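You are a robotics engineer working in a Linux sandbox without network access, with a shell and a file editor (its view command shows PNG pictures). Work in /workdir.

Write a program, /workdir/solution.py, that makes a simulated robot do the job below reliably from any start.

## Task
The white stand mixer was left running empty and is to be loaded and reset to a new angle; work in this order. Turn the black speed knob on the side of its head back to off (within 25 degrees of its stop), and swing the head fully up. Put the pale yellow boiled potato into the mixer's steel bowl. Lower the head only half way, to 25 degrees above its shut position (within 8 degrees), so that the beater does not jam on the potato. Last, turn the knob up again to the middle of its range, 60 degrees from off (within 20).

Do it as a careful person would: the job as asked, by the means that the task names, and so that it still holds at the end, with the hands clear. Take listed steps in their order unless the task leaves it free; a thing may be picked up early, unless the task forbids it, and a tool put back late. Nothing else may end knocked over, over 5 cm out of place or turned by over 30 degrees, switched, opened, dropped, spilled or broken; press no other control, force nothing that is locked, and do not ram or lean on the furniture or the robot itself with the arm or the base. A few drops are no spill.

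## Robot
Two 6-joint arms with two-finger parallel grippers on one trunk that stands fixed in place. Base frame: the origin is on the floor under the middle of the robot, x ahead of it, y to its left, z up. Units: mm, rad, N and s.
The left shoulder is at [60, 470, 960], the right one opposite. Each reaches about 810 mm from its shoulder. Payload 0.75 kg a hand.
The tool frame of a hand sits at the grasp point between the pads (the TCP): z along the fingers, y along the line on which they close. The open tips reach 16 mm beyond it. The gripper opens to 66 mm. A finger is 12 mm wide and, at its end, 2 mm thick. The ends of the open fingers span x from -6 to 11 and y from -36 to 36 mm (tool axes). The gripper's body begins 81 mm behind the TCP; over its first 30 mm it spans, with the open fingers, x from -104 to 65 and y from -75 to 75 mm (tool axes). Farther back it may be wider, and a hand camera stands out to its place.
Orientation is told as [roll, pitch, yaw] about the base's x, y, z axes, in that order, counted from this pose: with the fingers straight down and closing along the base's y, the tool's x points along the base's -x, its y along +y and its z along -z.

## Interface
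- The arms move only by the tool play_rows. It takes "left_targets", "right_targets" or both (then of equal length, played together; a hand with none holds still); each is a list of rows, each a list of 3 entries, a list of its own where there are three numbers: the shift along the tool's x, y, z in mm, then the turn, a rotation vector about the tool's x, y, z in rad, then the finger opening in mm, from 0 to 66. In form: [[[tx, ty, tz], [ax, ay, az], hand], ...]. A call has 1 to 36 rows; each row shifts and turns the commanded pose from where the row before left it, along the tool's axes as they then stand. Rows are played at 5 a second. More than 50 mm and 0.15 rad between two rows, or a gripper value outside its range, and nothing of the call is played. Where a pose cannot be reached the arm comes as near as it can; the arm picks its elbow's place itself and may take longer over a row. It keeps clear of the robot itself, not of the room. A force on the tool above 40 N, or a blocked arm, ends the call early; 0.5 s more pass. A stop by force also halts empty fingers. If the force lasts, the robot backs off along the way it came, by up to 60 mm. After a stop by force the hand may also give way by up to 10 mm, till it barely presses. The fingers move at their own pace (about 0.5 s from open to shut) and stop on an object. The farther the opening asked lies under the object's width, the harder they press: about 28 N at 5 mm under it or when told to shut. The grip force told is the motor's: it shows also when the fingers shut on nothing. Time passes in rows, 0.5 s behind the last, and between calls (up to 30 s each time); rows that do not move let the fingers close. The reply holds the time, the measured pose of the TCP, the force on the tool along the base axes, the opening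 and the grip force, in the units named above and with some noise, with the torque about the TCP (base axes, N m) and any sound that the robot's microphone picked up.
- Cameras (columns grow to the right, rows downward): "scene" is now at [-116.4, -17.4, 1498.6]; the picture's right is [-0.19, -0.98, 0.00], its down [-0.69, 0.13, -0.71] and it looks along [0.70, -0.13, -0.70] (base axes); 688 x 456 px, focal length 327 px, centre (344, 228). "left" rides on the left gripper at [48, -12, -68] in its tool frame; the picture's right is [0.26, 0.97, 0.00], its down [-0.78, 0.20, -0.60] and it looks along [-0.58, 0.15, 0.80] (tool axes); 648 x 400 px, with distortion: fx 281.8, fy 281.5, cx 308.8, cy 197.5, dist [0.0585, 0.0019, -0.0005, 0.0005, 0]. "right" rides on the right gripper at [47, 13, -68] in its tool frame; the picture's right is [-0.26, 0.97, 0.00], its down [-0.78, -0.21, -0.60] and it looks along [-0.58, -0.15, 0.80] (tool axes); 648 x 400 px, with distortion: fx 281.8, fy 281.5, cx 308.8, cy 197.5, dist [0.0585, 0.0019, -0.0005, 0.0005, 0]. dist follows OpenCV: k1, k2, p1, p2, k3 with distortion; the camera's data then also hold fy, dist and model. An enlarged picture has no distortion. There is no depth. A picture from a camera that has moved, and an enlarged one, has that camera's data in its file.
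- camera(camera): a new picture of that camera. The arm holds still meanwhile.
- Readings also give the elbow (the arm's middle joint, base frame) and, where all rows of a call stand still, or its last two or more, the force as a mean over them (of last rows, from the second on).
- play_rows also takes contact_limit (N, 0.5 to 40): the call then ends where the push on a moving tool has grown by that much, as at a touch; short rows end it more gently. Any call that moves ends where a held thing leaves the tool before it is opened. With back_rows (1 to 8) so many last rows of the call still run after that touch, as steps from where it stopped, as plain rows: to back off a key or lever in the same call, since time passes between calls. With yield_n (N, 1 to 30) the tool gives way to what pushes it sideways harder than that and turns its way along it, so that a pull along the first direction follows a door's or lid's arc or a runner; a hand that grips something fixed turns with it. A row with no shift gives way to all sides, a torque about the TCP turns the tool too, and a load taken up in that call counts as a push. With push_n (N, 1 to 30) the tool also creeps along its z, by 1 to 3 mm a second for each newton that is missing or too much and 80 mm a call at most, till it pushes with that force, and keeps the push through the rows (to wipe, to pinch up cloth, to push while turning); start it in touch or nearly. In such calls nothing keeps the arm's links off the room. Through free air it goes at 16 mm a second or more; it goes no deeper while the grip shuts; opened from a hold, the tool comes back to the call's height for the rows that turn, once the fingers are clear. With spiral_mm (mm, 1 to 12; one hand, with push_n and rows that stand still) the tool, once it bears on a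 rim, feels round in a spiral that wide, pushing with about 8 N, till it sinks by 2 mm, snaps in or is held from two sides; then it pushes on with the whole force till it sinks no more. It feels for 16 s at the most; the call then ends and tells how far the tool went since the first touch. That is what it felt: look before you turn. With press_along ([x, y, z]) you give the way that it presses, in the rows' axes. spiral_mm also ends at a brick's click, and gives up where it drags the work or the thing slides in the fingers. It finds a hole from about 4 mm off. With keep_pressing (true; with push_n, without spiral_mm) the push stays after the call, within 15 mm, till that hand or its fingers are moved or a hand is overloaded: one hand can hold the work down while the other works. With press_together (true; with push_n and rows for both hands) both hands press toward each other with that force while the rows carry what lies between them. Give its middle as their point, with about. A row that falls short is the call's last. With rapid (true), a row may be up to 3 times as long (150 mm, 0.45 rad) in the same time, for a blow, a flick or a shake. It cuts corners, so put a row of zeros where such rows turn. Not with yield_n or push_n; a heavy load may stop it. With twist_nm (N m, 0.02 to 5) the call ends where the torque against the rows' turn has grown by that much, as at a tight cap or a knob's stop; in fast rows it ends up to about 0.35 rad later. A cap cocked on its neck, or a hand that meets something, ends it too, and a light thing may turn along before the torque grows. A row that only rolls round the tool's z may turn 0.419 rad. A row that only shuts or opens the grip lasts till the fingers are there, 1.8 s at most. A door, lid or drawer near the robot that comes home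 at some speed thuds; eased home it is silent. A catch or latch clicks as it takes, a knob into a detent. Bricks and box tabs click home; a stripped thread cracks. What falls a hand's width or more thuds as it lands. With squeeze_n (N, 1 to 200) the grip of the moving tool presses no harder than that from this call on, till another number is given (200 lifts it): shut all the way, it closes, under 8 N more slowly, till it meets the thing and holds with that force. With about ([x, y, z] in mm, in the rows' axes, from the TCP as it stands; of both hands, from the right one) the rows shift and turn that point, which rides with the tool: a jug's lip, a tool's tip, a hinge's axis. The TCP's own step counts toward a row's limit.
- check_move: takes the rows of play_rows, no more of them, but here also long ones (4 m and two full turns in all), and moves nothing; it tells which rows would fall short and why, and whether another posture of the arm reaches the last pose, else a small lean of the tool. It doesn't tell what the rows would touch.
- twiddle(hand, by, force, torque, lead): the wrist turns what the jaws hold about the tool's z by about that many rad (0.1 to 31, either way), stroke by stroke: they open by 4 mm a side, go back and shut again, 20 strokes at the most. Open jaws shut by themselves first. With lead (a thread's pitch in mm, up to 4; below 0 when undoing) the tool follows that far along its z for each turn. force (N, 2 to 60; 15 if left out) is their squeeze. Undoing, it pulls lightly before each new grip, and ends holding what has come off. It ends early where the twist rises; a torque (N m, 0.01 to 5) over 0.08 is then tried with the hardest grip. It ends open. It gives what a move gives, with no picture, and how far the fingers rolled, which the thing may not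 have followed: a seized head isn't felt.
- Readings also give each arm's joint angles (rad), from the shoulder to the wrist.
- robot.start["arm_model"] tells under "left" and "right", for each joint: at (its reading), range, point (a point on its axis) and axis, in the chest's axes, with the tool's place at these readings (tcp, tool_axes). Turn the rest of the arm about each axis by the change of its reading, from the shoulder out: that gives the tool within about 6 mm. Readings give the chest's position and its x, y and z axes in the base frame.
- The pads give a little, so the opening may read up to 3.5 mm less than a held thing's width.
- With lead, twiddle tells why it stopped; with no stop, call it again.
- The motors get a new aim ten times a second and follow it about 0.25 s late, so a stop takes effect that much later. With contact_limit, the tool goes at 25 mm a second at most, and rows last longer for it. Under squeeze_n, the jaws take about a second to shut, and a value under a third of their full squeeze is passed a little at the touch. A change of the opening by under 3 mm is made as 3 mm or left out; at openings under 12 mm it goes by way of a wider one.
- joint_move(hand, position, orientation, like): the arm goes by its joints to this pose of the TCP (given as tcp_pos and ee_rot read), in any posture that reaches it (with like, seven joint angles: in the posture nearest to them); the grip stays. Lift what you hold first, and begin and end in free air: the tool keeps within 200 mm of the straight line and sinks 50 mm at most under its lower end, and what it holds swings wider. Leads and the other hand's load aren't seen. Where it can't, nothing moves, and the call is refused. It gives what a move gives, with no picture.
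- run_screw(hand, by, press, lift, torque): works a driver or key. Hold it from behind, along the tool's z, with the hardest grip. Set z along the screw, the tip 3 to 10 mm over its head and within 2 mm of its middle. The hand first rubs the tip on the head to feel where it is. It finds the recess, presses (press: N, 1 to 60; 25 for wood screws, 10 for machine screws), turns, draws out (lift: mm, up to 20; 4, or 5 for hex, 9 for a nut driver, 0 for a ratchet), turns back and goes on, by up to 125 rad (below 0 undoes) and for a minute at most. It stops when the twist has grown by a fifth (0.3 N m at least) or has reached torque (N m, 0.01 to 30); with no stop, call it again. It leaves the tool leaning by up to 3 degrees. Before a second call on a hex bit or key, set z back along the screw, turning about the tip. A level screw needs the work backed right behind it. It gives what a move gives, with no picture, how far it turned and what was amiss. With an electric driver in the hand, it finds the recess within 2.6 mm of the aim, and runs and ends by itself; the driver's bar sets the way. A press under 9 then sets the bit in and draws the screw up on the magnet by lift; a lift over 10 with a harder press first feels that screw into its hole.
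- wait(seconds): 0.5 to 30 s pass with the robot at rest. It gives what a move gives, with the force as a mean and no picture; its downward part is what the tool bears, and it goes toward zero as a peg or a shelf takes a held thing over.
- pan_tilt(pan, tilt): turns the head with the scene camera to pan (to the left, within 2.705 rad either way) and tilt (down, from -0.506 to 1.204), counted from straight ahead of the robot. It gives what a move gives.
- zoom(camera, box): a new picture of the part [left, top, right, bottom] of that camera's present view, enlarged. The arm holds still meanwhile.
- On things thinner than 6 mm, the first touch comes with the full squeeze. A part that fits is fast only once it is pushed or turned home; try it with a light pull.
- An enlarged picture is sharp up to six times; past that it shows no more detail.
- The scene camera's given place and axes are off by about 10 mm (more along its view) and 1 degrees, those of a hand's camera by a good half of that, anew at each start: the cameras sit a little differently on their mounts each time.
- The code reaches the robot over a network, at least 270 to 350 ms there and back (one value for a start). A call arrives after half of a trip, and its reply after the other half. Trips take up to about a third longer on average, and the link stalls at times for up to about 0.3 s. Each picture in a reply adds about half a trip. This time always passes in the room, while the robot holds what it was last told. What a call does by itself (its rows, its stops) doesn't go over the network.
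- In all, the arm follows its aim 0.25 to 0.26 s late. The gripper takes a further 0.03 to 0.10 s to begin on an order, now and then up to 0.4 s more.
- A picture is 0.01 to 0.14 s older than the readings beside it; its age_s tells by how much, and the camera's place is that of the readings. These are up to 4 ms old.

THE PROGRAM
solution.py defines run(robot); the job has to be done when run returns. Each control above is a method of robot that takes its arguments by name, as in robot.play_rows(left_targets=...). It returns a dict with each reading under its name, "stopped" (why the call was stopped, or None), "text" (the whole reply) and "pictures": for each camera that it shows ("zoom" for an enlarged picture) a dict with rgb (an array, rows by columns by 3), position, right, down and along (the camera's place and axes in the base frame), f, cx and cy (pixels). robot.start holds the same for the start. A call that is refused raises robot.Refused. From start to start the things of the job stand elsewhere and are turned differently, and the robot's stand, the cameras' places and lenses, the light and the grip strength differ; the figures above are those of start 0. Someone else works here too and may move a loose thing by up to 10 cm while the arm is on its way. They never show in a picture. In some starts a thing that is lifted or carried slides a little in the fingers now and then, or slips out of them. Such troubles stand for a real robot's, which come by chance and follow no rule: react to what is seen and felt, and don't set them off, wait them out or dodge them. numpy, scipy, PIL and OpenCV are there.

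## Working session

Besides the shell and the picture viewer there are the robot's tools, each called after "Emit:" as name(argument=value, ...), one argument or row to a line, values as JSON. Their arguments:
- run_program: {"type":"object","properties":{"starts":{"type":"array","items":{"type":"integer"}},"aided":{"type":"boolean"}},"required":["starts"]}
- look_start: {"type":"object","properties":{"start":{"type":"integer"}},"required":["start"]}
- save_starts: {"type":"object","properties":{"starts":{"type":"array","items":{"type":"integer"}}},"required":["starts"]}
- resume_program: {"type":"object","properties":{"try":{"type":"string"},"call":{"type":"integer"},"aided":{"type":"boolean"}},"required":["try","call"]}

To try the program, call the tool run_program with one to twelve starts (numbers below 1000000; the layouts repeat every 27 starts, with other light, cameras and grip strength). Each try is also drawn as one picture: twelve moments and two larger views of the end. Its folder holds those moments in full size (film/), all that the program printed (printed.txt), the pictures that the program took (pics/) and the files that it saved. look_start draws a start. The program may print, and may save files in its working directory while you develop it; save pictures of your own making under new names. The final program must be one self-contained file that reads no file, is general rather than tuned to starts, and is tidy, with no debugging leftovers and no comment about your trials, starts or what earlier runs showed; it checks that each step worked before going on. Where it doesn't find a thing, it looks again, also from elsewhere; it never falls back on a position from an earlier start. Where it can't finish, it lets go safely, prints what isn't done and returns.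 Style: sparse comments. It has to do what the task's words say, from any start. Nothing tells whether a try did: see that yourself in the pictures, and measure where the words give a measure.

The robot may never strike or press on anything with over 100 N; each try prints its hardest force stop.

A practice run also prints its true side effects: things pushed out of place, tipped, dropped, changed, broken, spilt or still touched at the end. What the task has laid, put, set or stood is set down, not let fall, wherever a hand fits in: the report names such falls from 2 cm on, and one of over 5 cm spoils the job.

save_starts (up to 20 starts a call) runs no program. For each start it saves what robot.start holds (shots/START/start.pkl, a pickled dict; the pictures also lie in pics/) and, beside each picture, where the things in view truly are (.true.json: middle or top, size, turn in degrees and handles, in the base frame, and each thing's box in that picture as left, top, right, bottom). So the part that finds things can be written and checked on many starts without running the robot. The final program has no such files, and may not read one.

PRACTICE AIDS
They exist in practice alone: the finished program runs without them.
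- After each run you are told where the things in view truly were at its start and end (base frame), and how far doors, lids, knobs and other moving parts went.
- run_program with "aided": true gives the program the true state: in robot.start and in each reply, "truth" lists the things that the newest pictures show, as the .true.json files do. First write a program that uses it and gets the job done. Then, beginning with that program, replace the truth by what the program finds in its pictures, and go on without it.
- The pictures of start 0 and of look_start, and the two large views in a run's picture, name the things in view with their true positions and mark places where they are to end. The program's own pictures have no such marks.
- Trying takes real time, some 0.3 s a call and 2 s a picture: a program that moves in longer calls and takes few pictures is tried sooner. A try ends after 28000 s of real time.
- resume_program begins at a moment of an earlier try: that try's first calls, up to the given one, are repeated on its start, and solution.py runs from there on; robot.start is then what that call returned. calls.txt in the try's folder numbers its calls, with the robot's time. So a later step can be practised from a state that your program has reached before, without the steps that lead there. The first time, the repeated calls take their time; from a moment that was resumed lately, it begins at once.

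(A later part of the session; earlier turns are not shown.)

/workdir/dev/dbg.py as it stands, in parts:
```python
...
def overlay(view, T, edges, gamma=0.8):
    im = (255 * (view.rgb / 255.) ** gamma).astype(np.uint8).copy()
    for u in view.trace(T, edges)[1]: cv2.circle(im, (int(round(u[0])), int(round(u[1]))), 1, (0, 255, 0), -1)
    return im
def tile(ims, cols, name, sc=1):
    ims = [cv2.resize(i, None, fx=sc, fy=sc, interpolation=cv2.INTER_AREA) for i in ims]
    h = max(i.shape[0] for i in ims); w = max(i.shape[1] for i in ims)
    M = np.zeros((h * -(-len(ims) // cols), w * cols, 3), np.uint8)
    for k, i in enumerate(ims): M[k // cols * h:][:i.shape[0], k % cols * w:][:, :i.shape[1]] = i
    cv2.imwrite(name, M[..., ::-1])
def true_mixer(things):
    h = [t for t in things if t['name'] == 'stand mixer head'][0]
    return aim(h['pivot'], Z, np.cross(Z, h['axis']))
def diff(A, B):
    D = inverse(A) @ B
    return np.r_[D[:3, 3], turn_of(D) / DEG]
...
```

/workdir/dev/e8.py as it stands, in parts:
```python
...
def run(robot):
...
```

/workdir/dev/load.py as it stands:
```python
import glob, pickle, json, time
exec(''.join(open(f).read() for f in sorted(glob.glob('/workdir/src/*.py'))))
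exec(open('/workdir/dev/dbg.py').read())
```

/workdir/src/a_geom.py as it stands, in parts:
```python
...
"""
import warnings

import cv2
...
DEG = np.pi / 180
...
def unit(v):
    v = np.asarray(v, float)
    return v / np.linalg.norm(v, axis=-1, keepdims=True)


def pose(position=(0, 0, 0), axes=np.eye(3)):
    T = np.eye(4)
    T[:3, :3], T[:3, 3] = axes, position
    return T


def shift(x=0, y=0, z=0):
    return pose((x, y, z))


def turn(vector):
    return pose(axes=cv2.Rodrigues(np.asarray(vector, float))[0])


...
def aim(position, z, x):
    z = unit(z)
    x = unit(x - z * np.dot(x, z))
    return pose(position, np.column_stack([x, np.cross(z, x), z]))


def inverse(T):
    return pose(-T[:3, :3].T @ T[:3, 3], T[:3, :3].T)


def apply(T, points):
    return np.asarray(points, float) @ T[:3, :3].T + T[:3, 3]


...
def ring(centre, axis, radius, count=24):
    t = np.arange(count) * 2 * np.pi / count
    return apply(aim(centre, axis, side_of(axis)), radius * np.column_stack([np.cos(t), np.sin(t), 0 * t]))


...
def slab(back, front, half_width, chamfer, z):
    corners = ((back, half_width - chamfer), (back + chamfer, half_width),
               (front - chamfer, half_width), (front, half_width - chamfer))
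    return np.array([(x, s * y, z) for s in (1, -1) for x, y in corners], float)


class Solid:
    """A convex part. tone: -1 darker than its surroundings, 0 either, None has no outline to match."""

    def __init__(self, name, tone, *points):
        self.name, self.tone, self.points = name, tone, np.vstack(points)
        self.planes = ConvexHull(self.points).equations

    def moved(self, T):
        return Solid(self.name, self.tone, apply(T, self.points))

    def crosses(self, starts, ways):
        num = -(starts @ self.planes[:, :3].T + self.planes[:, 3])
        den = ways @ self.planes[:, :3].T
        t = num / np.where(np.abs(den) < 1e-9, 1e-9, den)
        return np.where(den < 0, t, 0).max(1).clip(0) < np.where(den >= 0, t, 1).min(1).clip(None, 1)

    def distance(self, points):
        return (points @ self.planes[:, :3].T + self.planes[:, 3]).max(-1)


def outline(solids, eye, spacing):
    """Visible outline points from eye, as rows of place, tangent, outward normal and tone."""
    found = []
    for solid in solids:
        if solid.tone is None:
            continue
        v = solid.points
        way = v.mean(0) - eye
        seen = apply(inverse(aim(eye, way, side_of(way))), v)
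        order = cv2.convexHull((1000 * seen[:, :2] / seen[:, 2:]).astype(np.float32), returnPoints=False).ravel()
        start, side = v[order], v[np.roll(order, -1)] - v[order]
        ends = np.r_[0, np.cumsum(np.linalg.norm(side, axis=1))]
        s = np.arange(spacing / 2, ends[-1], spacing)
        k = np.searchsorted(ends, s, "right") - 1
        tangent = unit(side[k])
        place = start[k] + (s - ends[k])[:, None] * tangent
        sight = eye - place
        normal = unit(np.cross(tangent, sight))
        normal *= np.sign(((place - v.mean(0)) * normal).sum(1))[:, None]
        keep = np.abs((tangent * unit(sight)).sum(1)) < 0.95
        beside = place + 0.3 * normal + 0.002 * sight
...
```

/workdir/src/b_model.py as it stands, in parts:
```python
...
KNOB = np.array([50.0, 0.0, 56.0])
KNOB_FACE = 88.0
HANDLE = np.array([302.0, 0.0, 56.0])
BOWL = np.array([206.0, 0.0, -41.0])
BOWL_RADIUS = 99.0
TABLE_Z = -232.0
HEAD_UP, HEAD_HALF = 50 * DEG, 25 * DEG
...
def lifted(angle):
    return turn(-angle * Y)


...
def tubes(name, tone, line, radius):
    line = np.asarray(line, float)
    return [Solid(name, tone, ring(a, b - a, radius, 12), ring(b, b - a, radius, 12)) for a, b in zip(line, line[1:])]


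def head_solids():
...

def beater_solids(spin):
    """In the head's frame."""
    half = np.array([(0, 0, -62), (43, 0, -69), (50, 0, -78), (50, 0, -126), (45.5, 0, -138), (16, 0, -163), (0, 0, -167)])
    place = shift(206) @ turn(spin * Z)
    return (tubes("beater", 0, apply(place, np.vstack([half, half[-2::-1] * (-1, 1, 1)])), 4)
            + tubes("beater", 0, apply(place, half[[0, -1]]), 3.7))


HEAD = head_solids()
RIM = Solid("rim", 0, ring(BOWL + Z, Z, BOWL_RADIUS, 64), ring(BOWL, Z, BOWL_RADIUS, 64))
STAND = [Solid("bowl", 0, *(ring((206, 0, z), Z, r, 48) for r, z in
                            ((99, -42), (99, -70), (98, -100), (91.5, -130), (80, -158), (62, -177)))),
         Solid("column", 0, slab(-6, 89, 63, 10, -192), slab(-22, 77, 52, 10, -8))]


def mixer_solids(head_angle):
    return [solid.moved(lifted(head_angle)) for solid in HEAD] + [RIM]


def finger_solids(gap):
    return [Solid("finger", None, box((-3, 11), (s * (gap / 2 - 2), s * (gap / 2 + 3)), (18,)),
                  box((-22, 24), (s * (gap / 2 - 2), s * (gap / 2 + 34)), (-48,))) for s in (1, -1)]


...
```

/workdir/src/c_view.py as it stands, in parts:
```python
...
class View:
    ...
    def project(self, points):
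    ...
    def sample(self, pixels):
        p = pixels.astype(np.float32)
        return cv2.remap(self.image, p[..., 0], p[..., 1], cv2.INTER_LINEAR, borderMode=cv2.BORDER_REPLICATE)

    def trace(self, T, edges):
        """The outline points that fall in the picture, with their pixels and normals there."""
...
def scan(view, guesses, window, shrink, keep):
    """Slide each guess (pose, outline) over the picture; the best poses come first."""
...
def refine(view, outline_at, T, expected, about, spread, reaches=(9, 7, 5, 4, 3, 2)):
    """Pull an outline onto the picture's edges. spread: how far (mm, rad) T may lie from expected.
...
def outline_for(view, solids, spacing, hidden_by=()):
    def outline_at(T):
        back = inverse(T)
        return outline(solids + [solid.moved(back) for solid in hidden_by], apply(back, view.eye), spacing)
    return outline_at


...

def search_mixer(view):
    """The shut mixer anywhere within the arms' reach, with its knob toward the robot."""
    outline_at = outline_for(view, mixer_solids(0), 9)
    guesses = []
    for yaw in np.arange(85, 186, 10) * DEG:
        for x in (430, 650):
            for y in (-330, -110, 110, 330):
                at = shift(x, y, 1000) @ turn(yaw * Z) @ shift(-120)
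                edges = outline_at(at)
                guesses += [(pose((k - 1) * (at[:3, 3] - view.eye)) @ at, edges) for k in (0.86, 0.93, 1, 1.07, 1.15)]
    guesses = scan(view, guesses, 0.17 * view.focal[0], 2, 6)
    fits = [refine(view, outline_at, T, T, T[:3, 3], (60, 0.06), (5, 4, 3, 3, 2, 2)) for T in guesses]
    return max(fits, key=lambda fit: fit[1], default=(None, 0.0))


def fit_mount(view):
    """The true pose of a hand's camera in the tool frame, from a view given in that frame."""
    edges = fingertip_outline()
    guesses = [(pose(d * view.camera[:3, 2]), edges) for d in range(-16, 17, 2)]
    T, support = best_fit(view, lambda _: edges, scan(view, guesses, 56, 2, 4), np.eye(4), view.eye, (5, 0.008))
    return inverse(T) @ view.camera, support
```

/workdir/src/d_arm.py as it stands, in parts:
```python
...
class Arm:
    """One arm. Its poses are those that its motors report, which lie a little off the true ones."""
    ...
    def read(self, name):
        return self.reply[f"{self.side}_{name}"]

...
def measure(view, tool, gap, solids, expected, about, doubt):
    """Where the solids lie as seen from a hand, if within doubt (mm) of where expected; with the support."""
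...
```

```bash
cd /workdir && cp -r src tmp/src_old && python3 - <<'E'
import re
s=open('src/a_geom.py').read()
i=s.index('class Solid:')
s=s[:i]+'''class Solid:
    """A convex part. tone: -1 darker than its surroundings, 0 either, None has no outline to match."""

    def __init__(self, name, tone, *points):
        self.name, self.tone, self.points = name, tone, np.vstack(points)
        hull = ConvexHull(self.points)
        self.planes, self.faces, self.neighbours = hull.equations, hull.simplices, hull.neighbors

    def moved(self, T):
        twin = copy.copy(self)
        twin.points, twin.planes = apply(T, self.points), self.planes @ inverse(T)
        return twin

    def distance(self, points):
        return (points @ self.planes[:, :3].T + self.planes[:, 3]).max(-1)

    def crosses(self, starts, ways):
        num = -(starts @ self.planes[:, :3].T + self.planes[:, 3])
        den = ways @ self.planes[:, :3].T
        t = num / np.where(np.abs(den) < 1e-9, 1e-9, den)
        return np.where(den < 0, t, 0).max(1).clip(0) < np.where(den >= 0, t, 1).min(1).clip(None, 1)

    def silhouette(self, eye, spacing):
        """Places along the outline as seen from eye, with their tangents and outward normals."""
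        front = self.planes @ np.r_[eye, 1] > 0
        face, corner = np.nonzero(front[:, None] & ~front[self.neighbours])
        start, end = (self.points[self.faces[face, (corner + i) % 3]] for i in (1, 2))
        ends = np.r_[0, np.cumsum(np.linalg.norm(end - start, axis=1))]
        s = np.arange(spacing / 2, ends[-1], spacing)
        k = np.searchsorted(ends, s, "right") - 1
        tangent = unit(end[k] - start[k])
        place = start[k] + (s - ends[k])[:, None] * tangent
        return place, tangent, normals(tangent, eye - place, place - self.points.mean(0))


class Lip:
    """The rolled rim of an upright vessel."""
    name, tone = "bowl", 0

    def __init__(self, centre, radius, roll):
        self.centre, self.radius, self.roll = centre, radius, roll

    def silhouette(self, eye, spacing):
        outward = ring((0, 0, 0), Z, 1, int(2 * np.pi * self.radius / spacing))
        place, tangent = self.centre + self.radius * outward, np.cross(Z, outward)
        normal = normals(tangent, eye - place, Z + 0.3 * outward)
        return place + self.roll * normal, tangent, normal


def normals(tangent, sight, outward):
    normal = unit(np.cross(tangent, sight))
    return normal * np.sign((normal * outward).sum(1))[:, None]


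def outline(parts, eye, spacing):
    """Visible outline points from eye, as rows of place, tangent, outward normal and tone."""
    screens = [part for part in parts if isinstance(part, Solid) and part.distance(eye) > 0]
    found = [np.zeros((0, 10))]
    for part in parts:
        if part.tone is None:
            continue
        place, tangent, normal = part.silhouette(eye, spacing)
        sight = eye - place
        keep = np.abs((tangent * unit(sight)).sum(1)) < 0.95
        beside = place + 0.3 * normal + 0.002 * sight
        for other in screens:
            if other is not part:
                keep &= ~other.crosses(beside, sight)
                if other.name == part.name:
                    keep &= ~other.crosses(beside, -sight)
        found.append(np.column_stack([place, tangent, normal, np.full(len(place), part.tone)])[keep])
    return np.vstack(found)


'''
s=s.replace('import warnings\n','import copy\nimport warnings\n')
s=s.replace('''    name, tone = "bowl", 0
''','''    name, tone = "rim", 0
''')
open('src/a_geom.py','w').write(s)
s=open('src/b_model.py').read()
i=s.index('def beater_solids'); j=s.index('def finger_solids')
s=s[:i]+'''HEAD = head_solids()
RIM = Lip(BOWL - 2 * Z, 98.0, 2.0)
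STAND = [Solid("bowl", 0, *(ring((206, 0, z), Z, r, 48) for r, z in
                            ((98.5, -46), (98.5, -70), (98, -100), (91.5, -130), (80, -158), (62, -177)))),
         Solid("column", 0, slab(-6, 89, 63, 10, -192), slab(-22, 77, 52, 10, -8))]


def mixer_parts(head_angle):
    return [solid.moved(lifted(head_angle)) for solid in HEAD] + [RIM] + STAND


'''+s[j:]
s=s.replace("BOWL_RADIUS = 99.0\n","").replace("KNOB_FACE = 88.0\n","")
open('src/b_model.py','w').write(s)
E
cat > dev/t8.py <<'E'
exec(open('/workdir/dev/load.py').read())
views=pickle.load(open('runs/014_start2/views.pkl','rb'))
S=mixer_parts(HEAD_UP); M=aim((626,-216,992),Z,np.array([-1.,1,0])); ims=[]
for i,(d,tool,M0) in enumerate(views):
    v=View.__new__(View); v.__dict__=d
    oa=outline_for(v,S,2,[f.moved(tool) for f in finger_solids(50)])
    t=time.time()
    if i==0: M2,sup=measure(v,tool,50,S,M,BOWL,40)
    else: M2,sup=refine(v,oa,M,M,tool[:3,3],(4,0.012),(16,12,9,7,5,4,3,2))
    print(i,'sup %.2f'%sup,'n',len(v.trace(M2,oa(M2))[0]),'moved',apply(inverse(M2),tool[:3,3])-apply(inverse(M),tool[:3,3]),diff(M,M2)[3:],'vs old',apply(inverse(M2),tool[:3,3])-apply(inverse(M0),tool[:3,3]),'%.1fs'%(time.time()-t))
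    if sup>0.4: M=M2
    if i<9: ims.append(overlay(v,M2,oa(M2)))
tile(ims,3,'tmp/o.png',0.9)
E
python3 dev/t8.py
```

```text
0 sup 0.59 n 622 moved [11.72  1.59 -6.27] [-1.03 -2.87  0.94] vs old [ 3.52 -2.68 -2.03] 0.6s
1 sup 0.58 n 375 moved [ 2.12  4.93 -1.59] [-0.83  1.   -0.98] vs old [ 0.92  3.82 -2.53] 0.2s
2 sup 0.44 n 212 moved [ 2.41 -5.64  0.99] [ 0.9  -0.4  -0.27] vs old [-1.02 -0.02 -5.84] 0.2s
3 sup 0.44 n 147 moved [0.8  0.36 0.51] [-0.    0.39  0.01] vs old [-0.4  -3.95 -5.78] 0.2s
4 sup 0.39 n 86 moved [ 0.08 -0.05  1.92] [-0.17  0.12  0.  ] vs old [ 1.87 -4.83 -0.4 ] 0.1s
5 sup 0.16 n 61 moved [ 2.06  1.02 -0.77] [ 0.04 -0.66  0.05] vs old [-1.01 -2.7  -7.68] 0.1s
6 sup 0.42 n 97 moved [-5.37 -0.33  5.19] [ 0.66  0.45 -0.11] vs old [-7.66 -4.19 -1.65] 0.1s
7 sup 0.95 n 81 moved [2.76 3.93 1.56] [ 0.54 -0.48  0.08] vs old [-3.95 -0.55  0.18] 0.1s
8 sup 1.00 n 28 moved [-0.36  0.46  2.06] [ 0.02  0.06 -0.01] vs old [-3.61 -0.64  2.45] 0.1s
9 sup 0.00 n 0 moved [0. 0. 0.] [0. 0. 0.] vs old [-3.08 -1.45  2.26] 0.0s
10 sup 0.00 n 0 moved [0. 0. 0.] [0. 0. 0.] vs old [-2.8  -2.15  1.92] 0.1s
11 sup 0.83 n 82 moved [ 0.46  0.01 -2.07] [0.12 0.03 0.01] vs old [-3.95 -0.04  0.12] 0.1s
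12 sup 0.83 n 67 moved [ 0.88 -0.   -2.13] [-0.1  -0.21  0.02] vs old [-4.72  4.46 -6.56] 0.1s
13 sup 0.40 n 134 moved [ 0.62  0.71 -0.25] [-0.29  0.4  -0.01] vs old [-0.84  2.5  -1.43] 0.1s
```

View /workdir/tmp/o.png

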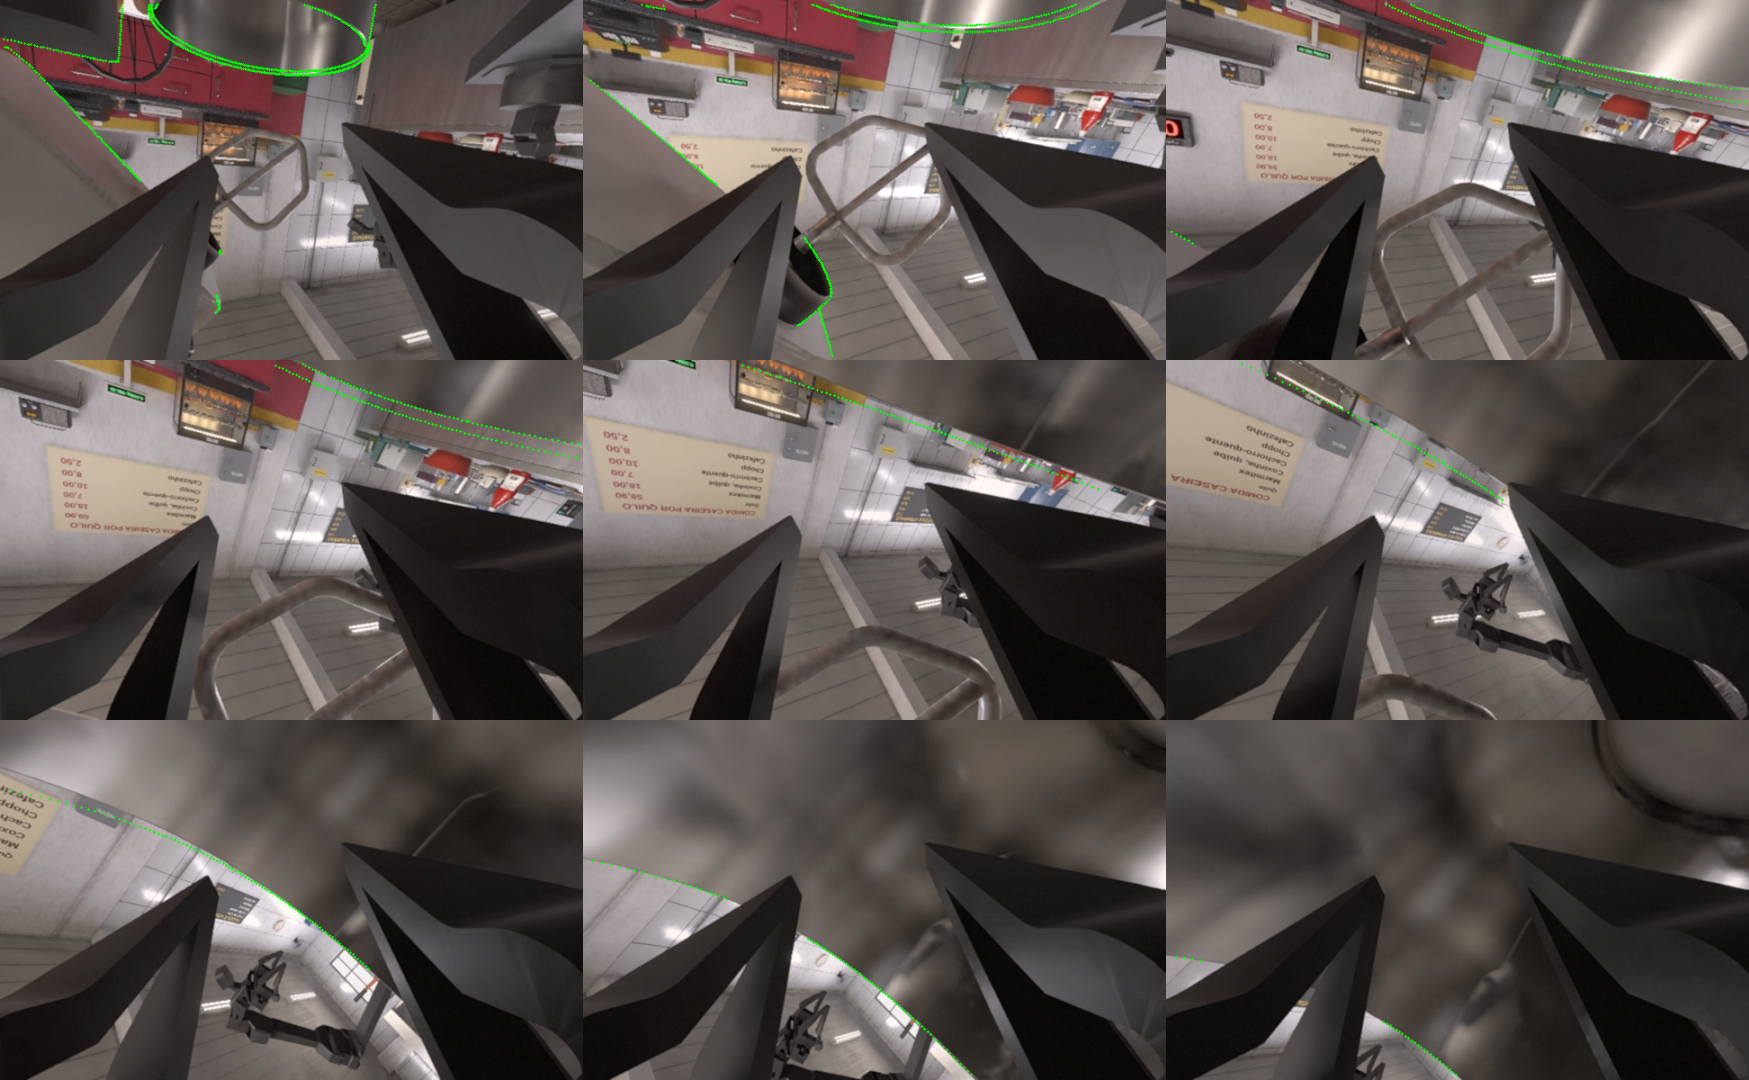

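```bash
cd /workdir && python3 - <<'E'
s=open('src/a_geom.py').read()
i=s.index('class Lip:'); j=s.index('def outline(')
s=s[:i]+s[j:]
s=s.replace('''        return place, tangent, normals(tangent, eye - place, place - self.points.mean(0))
''','''        normal = unit(np.cross(tangent, eye - place))
        return place, tangent, normal * np.sign(((place - self.points.mean(0)) * normal).sum(1))[:, None]
''')
s=s.replace("isinstance(part, Solid) and ","")
open('src/a_geom.py','w').write(s)
s=open('src/b_model.py').read()
i=s.index('RIM = '); j=s.index('def mixer_parts')
s=s[:i]+'''STAND = [Solid("rim", 0, ring(BOWL, Z, 99, 64), ring(BOWL - 0.5 * Z, Z, 99, 64)),
         Solid("bowl", 0, *(ring((206, 0, z), Z, r, 48) for r, z in
                            ((98.6, -41.6), (99, -70), (98, -100), (91.5, -130), (80, -158), (62, -177)))),
         Solid("column", 0, slab(-6, 89, 63, 10, -192), slab(-22, 77, 52, 10, -8))]


'''+s[j:].replace(" + [RIM] + STAND"," + STAND")
open('src/b_model.py','w').write(s)
E
cat >> dev/dbg.py <<'E'

def beater_solids(spin):
    half = np.array([(0, 0, -62), (43, 0, -69), (50, 0, -78), (50, 0, -126), (45.5, 0, -138), (16, 0, -163), (0, 0, -167)])
    place = shift(206) @ turn(spin * Z)
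    return (tubes("beater", 0, apply(place, np.vstack([half, half[-2::-1] * (-1, 1, 1)])), 4)
            + tubes("beater", 0, apply(place, half[[0, -1]]), 3.7))
E
sed -i 's/ims.append(overlay(v,M2,oa(M2)))/ims.append(overlay(v,M2,outline_for(v,S+[b.moved(lifted(HEAD_UP)) for b in beater_solids(41*DEG)],2,[f.moved(tool) for f in finger_solids(50)])(M2)))/' dev/t8.py; python3 dev/t8.py
```

```text
0 sup 0.85 n 431 moved [ 7.12  5.42 -4.95] [-1.04 -2.52 -0.29] vs old [-1.07  1.15 -0.71] 0.6s
1 sup 0.86 n 238 moved [ 3.39 -2.42 -1.11] [ 0.01  0.33 -0.68] vs old [-0.25  0.05 -0.86] 0.2s
2 sup 0.92 n 106 moved [ 2.5  -3.3   2.75] [ 0.3   0.08 -0.2 ] vs old [-1.   -1.62 -1.39] 0.2s
3 sup 0.93 n 68 moved [0.71 0.47 0.52] [-0.1   0.37  0.  ] vs old [ 0.1  -5.33 -1.15] 0.2s
4 sup 0.71 n 86 moved [0.11 0.02 0.52] [-0.09 -0.11  0.  ] vs old [ 2.62 -5.93  2.91] 0.1s
5 sup 0.96 n 49 moved [1.04 0.52 1.01] [-0.05 -0.49  0.02] vs old [-1.08 -4.19 -0.64] 0.1s
6 sup 0.95 n 92 moved [-0.4   0.21  0.23] [ 0.16  0.03 -0.01] vs old [-0.96 -4.06 -0.37] 0.1s
7 sup 0.90 n 80 moved [-1.79  0.93  0.78] [ 0.49  0.09 -0.04] vs old [-2.1  -3.13  0.55] 0.1s
8 sup 1.00 n 27 moved [-0.55  0.89  1.94] [ 0.15  0.06 -0.01] vs old [-2.07 -2.43  2.64] 0.1s
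9 sup 0.00 n 0 moved [0. 0. 0.] [0. 0. 0.] vs old [-1.72 -3.1   2.5 ] 0.1s
10 sup 0.00 n 0 moved [0. 0. 0.] [0. 0. 0.] vs old [-1.67 -3.71  2.24] 0.1s
11 sup 0.96 n 83 moved [-0.28 -0.78 -1.74] [-0.1  -0.04 -0.01] vs old [-3.06 -2.92  0.71] 0.1s
12 sup 0.84 n 64 moved [ 0.11 -0.23 -2.38] [-0.04 -0.09  0.01] vs old [-4.38  0.59 -6.05] 0.1s
13 sup 0.77 n 71 moved [ 0.74  0.75 -0.47] [-0.22  0.45 -0.  ] vs old [-0.36 -2.18 -0.88] 0.2s
```

View /workdir/tmp/o.png

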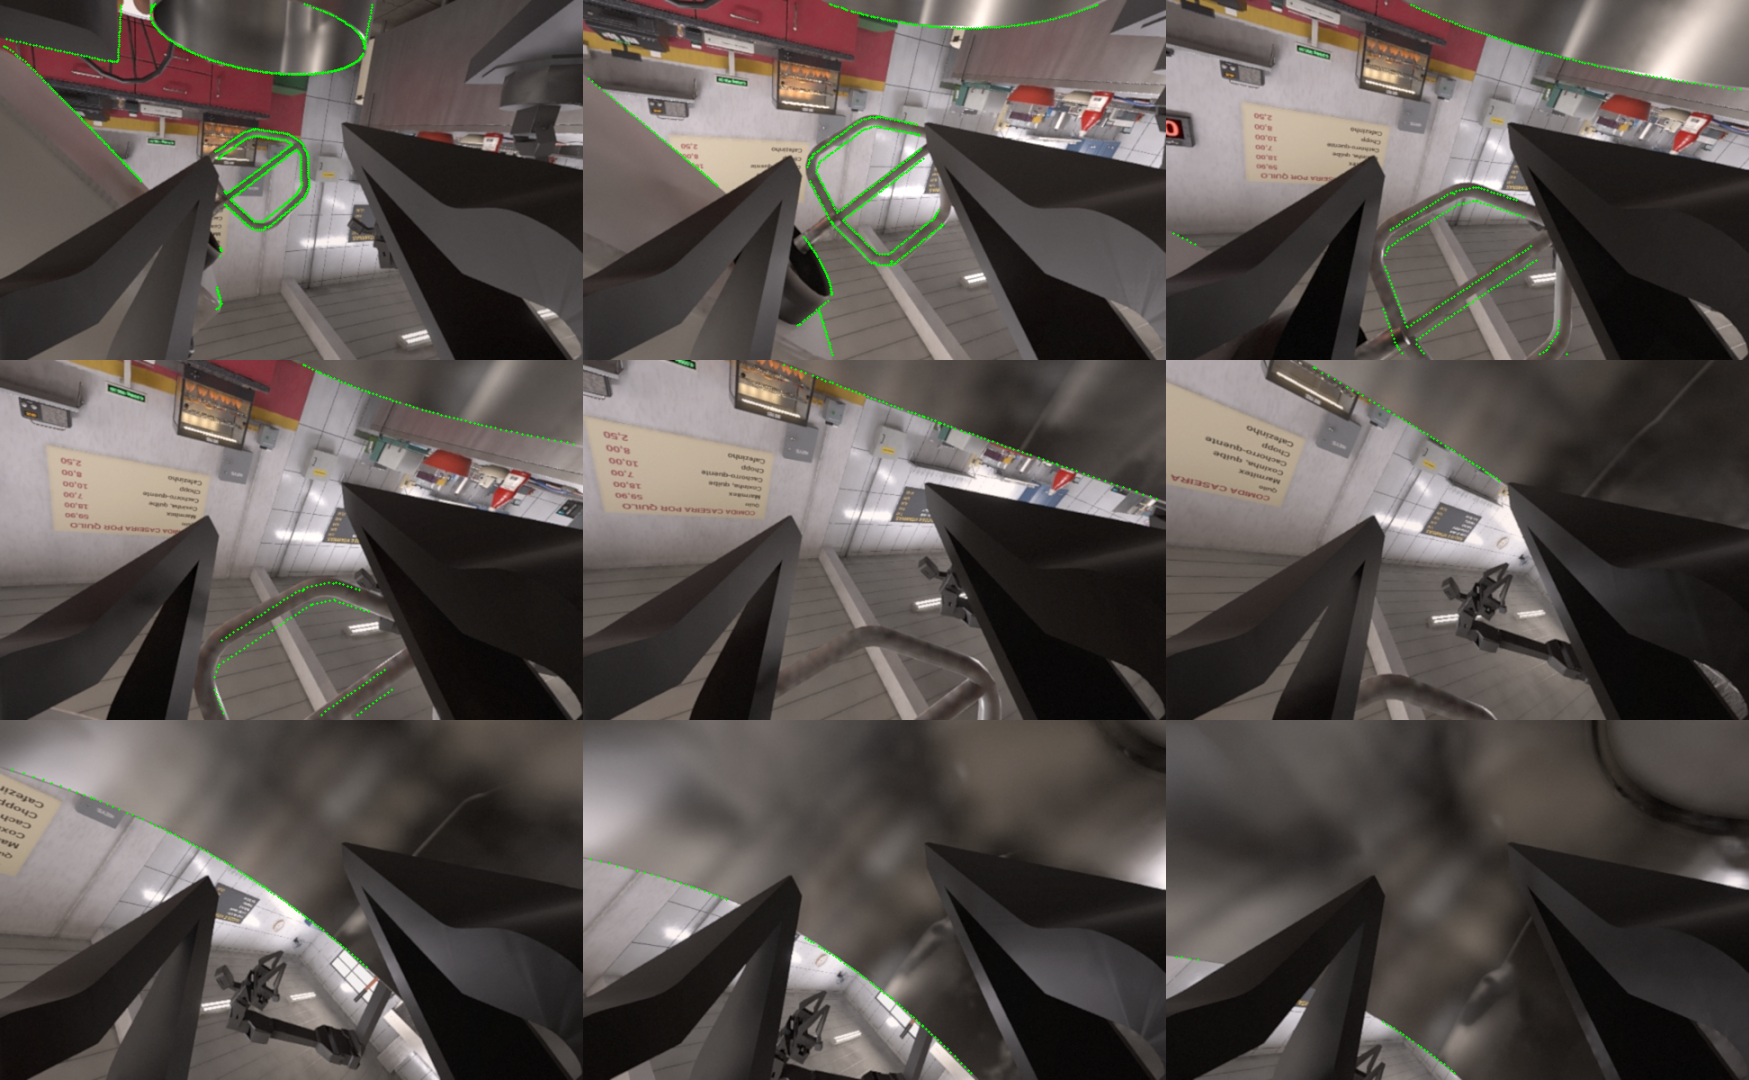

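```bash
cd /workdir && cat dev/t1.py; python3 - <<'E'
s=open('src/c_view.py').read()
i=s.index('def search_mixer'); j=s.index('def fit_mount')
s=s[:i]+'''def search_mixer(view):
    """The shut mixer anywhere within the arms' reach, with its knob toward the robot."""
    outline_at = outline_for(view, mixer_parts(0), 9)
    guesses = []
    for yaw in np.arange(85, 186, 10) * DEG:
        for x in (430, 650):
            for y in (-330, -110, 110, 330):
                at = shift(x, y, 1000) @ turn(yaw * Z) @ shift(-120)
                edges = outline_at(at)
                guesses += [(pose((k - 1) * (at[:3, 3] - view.eye)) @ at, edges) for k in (0.86, 0.93, 1, 1.07, 1.15)]
    guesses = scan(view, guesses, 0.17 * view.focal[0], 2, 20)
    fits = [refine(view, outline_at, T, T, T[:3, 3], (60, 0.06), (5, 4, 3, 3, 2, 2)) for T in guesses]
    return max(fits, key=lambda fit: fit[1], default=(None, 0.0))


'''+s[j:]
s=s.rstrip('\n')+'''


def fin_angle(view, head):
    """The knob's setting, from the way that the edges of its fin run."""
    s = np.arange(-12, 12.01, 0.25)
    x, z = np.meshgrid(s, s)
    face = np.stack([x, np.full(x.shape, FIN_TOP), z], -1) + KNOB
    grey = view.sample(view.project(apply(head, face))).mean(2)
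    gz, gx = np.gradient(cv2.GaussianBlur(grey, (0, 0), 1))
    weight = np.sqrt(np.hypot(gx, gz)) * (np.hypot(x, z) < 11) * np.hypot(gx, gz) ** 0.5
    angles = np.arange(-30, 150) * DEG
    votes = [(weight * np.exp(30 * (np.cos(2 * (np.arctan2(gz, gx) - angle)) - 1))).sum() for angle in angles]
    return angles[np.argmax(votes)], max(votes) / np.mean(votes)


'''
open('src/c_view.py','w').write(s)
s=open('src/b_model.py').read()
s=s.replace("HANDLE = np","FIN_TOP = 84.0\nHANDLE = np",1)
open('src/b_model.py','w').write(s)
E
cat > dev/t1.py <<'E'
exec(open('/workdir/dev/load.py').read())
import sys
class Rb: pass
for i in map(int,sys.argv[1:]):
    rb=Rb(); s=rb.start=pickle.load(open('shots/%d/start.pkl'%i,'rb'))
    M=true_mixer(json.load(open(glob.glob('shots/%d/pics/*scene*.true.json'%i)[0]))['things'])
    t=time.time(); T,sup=search_mixer(View(s['pictures']['scene'])); t=time.time()-t
    A=[Arm(rb,h) for h in ('left','right')]
    print(i,'%.2f %.0fs'%(sup,t),diff(M,T).round(0),*['| %.2f %s'%(a.mount_support,diff(a.stated_mount,a.mount).round(1)) for a in A],flush=True)
E
export OMP_NUM_THREADS=1 OPENBLAS_NUM_THREADS=1; (python3 dev/t1.py $(seq 0 19) > tmp/a.txt & python3 dev/t1.py $(seq 20 39) > tmp/b.txt; wait); cat tmp/a.txt tmp/b.txt | tr -s ' '; ls runs/005_start2/pics | head -30 | tr '\n' ' '
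```

```text
exec(open('/workdir/dev/load.py').read())
for s in range(40):
    d=pickle.load(open(f'/workdir/shots/{s}/start.pkl','rb')); tr=true_mixer(json.load(open(f'/workdir/shots/{s}/pics/000_scene.true.json'))['things'])
    t=time.time(); v=View(d['pictures']['scene']); T,sup=search_mixer(v); t=time.time()-t
    o=[]
    for h in ('left','right'):
        P=pose(d[h+'_tcp_pos'],Rotation.from_euler('xyz',d[h+'_ee_rot']).as_matrix()@FINGERS_DOWN); p=d['pictures'][h]; n=inverse(P)@camera_pose(p)
        M,su=fit_mount(View(p,n)); o+=[round(su,2)]
    print(s,round(sup,2),diff(tr,T),round(t,1),o)
0 0.92 4s [-14. 4. 8. 0. 1. 0.] | 0.99 [ 2.5 -0.3 4. -0.1 -0. -0. ] | 0.96 [ 1.3 2.7 0.1 -0.1 -0.1 0.4]
1 0.89 4s [12. 6. -8. -0. -1. -0.] | 1.00 [ 3.2 0.3 -4. 0.1 -0. 0.2] | 0.99 [-1.2 1.9 6.4 -0. 0.1 -0.1]
2 0.93 4s [-20. -24. 5. -0. 1. 1.] | 0.97 [ -0.5 -4.3 -12.5 -0. 0.1 0.1] | 0.98 [ 0.3 -3.2 -0.7 0. -0.1 0.2]
3 0.94 4s [-0. 19. -9. 1. 1. -0.] | 1.00 [-1.6 -3.1 1. 0.1 0.1 -0.7] | 0.98 [-1.8 -2.8 3.1 0.1 -0. -0.1]
4 0.93 5s [-14. -14. -2. 0. 0. 0.] | 0.99 [-0. 3. 0.9 0.1 0.1 -0.5] | 0.99 [-2.7 1.4 -1.6 -0.2 -0.1 0. ]
5 0.96 5s [ -1. -18. -8. -1. -1. 0.] | 0.99 [-2.6 2.3 5.4 -0.2 -0. 0.4] | 0.99 [-1.9 4.5 2.2 -0. -0.1 0.6]
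6 0.92 4s [-5. -8. 19. -1. 1. 1.] | 0.98 [-3.8 0.5 3.4 0. -0.1 -0.1] | 1.00 [ 0. -0.4 4.6 -0. -0.1 0.4]
7 0.92 5s [ -7. 15. -10. 1. 0. -0.] | 0.99 [ 3.7 -5.9 1.5 0.1 0.1 -0.4] | 0.97 [-1.7 -1.2 -2.2 -0. -0.1 0.1]
8 0.96 4s [ -9. -16. -5. -0. 0. 0.] | 0.97 [ 4.9 -1.6 -0.6 0. 0.1 -0.4] | 0.99 [ 4.9 4.2 -4.5 -0. 0. 0.2]
9 0.91 4s [ 7. 6. 2. 1. -0. 0.] | 1.00 [ 0.9 -0.8 10.5 0. -0. -0. ] | 1.00 [ 5.8 2.6 2.8 -0. 0.1 0.2]
10 0.95 4s [-18. -14. 17. -0. 1. 1.] | 0.97 [-3.9 1.1 3.9 0.1 -0. -0.4] | 0.99 [ 0.6 6.7 -4.6 0. 0. -0.1]
11 0.92 4s [-5. 28. 3. 1. 1. -0.] | 0.97 [-2.4 3.6 -3.3 -0.1 0. 0.2] | 0.97 [-0.7 -1.7 10.4 0.2 -0.1 0.1]
12 0.92 3s [-6. 1. 9. 1. 1. 1.] | 1.00 [-1.9 -1. -1.1 0.1 -0. -0.2] | 0.98 [2. 6.7 2.8 0.1 0. 0.1]
13 0.89 4s [ -0. -26. 32. -2. 1. 1.] | 1.00 [ 7.3 -0.9 8.1 0.1 0.1 -0.3] | 0.99 [ 3.8 -5.5 0.2 0.2 0.1 0.3]
14 0.93 4s [-10. 8. -16. 0. -0. -1.] | 0.99 [-2.5 1.4 -6.2 0.1 -0. -0.2] | 1.00 [ 1.3 5.8 -4.4 -0. 0. 0.2]
15 0.93 4s [ 5. -16. 6. -1. -0. 1.] | 1.00 [-1.3 -3.6 7.1 -0.1 -0. 0.3] | 0.99 [ 0.7 -2.9 -0.5 0.1 0.1 -0.2]
16 0.91 4s [-2. 1. 15. -1. 1. 0.] | 0.99 [-2.9 1.4 5. 0.1 -0.1 -0.1] | 0.92 [-1. -6.4 -2. 0. 0. 0.5]
17 0.90 5s [-23. -2. -20. -0. -0. -0.] | 0.98 [-4.2 -5.8 -4.1 0.1 -0. -0.1] | 1.00 [-0.5 -0.9 -1.3 0. -0. 0.2]
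18 0.90 4s [ -8. -15. -5. 0. 0. 1.] | 0.94 [-1.4 -2.9 8.4 0.1 0. -0.3] | 0.94 [-10.9 -3.6 -1.5 0.1 -0.2 0.6]
19 0.92 4s [-2. 18. -6. 1. 0. -1.] | 1.00 [-6.1 0.6 1. 0.1 -0.1 -0.4] | 1.00 [-2.6 1.7 -9.7 -0. -0.1 -0.1]
20 0.92 4s [ 1. 5. -11. 0. -1. -0.] | 1.00 [ 4.1 2.9 -2.7 -0.2 0. 0.6] | 0.99 [ 1. 1.2 -10.3 0. -0. -0.2]
21 0.94 4s [-0. -5. 9. -1. -0. 0.] | 0.97 [-2.3 1.7 3.2 -0. -0.1 0.1] | 0.98 [-0.6 1.2 4.2 0. 0. -0.1]
22 0.94 4s [ 5. -2. 7. -0. -0. 0.] | 0.99 [ 1.5 0.8 -1.4 0.1 0. -0.2] | 0.98 [ 1. 3.4 -7.9 0. 0. 0.1]
23 0.92 4s [ -0. -23. -8. -1. -1. 0.] | 0.98 [ 2.8 1.8 -7.2 0.1 0.1 -0.3] | 0.97 [ 2.2 -4.1 5.7 -0. -0. -0.1]
24 0.92 4s [ -1. -4. -20. 0. -1. 0.] | 0.96 [ 3.3 3.3 10.2 -0.2 0. -0.1] | 0.91 [ 4.9 0.5 -10. -0. 0.1 -0.2]
25 0.93 4s [-9. -8. 11. -1. 0. -0.] | 0.99 [ 1.8 -1.1 5.1 0.1 0. -0.1] | 0.96 [ 1. -1.2 -5.3 0.2 -0. 0.4]
26 0.95 5s [-11. -12. 13. -1. 0. -0.] | 1.00 [ 4.6 2.3 -5.8 -0.2 0.1 -0.2] | 0.97 [-2.9 0.3 10. -0.1 -0.2 0.3]
27 0.93 4s [ -5. -11. -14. -1. -1. -0.] | 1.00 [ 5.8 -5.8 2.7 0.2 0.1 0.1] | 0.98 [-1. -5.3 0.6 0.1 -0. 0.3]
28 0.89 5s [15. 5. -4. 1. -0. 0.] | 0.97 [ -0.4 -1.5 -12.3 -0.1 0. 0.1] | 1.00 [5.7 1.1 5.8 0.2 0.1 0.3]
29 0.94 4s [15. -9. 7. 0. -0. 1.] | 0.99 [2.2 1.3 4.1 0. 0.1 0.1] | 0.99 [-11. -5.6 -13.8 0. -0.2 0.1]
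30 0.85 4s [-13. 9. -1. 0. 1. -0.] | 1.00 [ 3.9 -2.7 8. 0.1 0.2 -0.7] | 1.00 [-0.8 -4.3 6.6 0.1 -0.1 0.3]
31 0.91 4s [-17. -6. 4. -0. 0. -1.] | 0.99 [ 2.3 1.5 3.5 -0. 0.1 -0. ] | 0.97 [-4.1 0.5 -7.8 0.1 -0.1 0.8]
32 0.94 5s [-15. -26. -6. -1. 0. -0.] | 0.98 [-4.5 -4.4 6. 0. -0.1 0.2] | 1.00 [-2.3 -0.7 -5.7 -0. -0.1 0. ]
33 0.88 4s [-2. -0. 7. -0. 0. 0.] | 0.92 [ -0.4 -0.4 -13.2 0. -0. 0.2] | 0.99 [-4.4 4.1 -3.3 0.1 -0.1 0.3]
34 0.94 4s [ 0. -5. -4. -0. 0. 0.] | 0.99 [-1. 0.4 8.2 -0.1 -0. 0. ] | 0.97 [ 0.4 4.1 -1.6 -0.1 0. 0.2]
35 0.94 4s [ 1. -8. 1. 0. 0. 0.] | 1.00 [-2.4 1.3 -6.4 0.1 -0.1 0.1] | 0.97 [-4.5 6.7 5. -0. -0.2 0.1]
36 0.92 4s [-22. -8. -21. 1. 1. 0.] | 1.00 [-5.4 -1. 1.7 0.1 -0.1 -0.3] | 0.98 [ 1.9 1.4 -4.8 0. -0.1 0.1]
37 0.92 5s [ -5. 8. -18. 1. 0. -0.] | 1.00 [-4. -1.3 2.4 -0.1 -0.2 -0.4] | 0.99 [ 1.5 0.3 2.3 -0. -0. 0.3]
38 0.87 4s [-12. -20. -15. -0. -0. 0.] | 0.99 [-0. -1.2 -0.7 0. -0.1 -0. ] | 0.97 [ 7.8 3.8 -15.1 0. 0. 0.3]
39 0.92 4s [-7. 0. 18. -1. 0. 0.] | 0.97 [ 2.2 0.8 -1.9 0.1 0.1 -0.5] | 0.99 [ 3.7 1.7 3.7 0. -0. 0.3]
000_left.json 000_left.png 000_right.json 000_right.png 000_scene.json 000_scene.png 002_right.json 002_right.png 006_right.json 006_right.png 011_right.json 011_right.png 013_right.json 013_right.png 026_right.json 026_right.png 029_right.json 029_right.png 032_right.json 032_right.png 035_right.json 035_right.png 052_right.json 052_right.png 056_right.json 056_right.png 057_zoom.json 057_zoom.png 
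```

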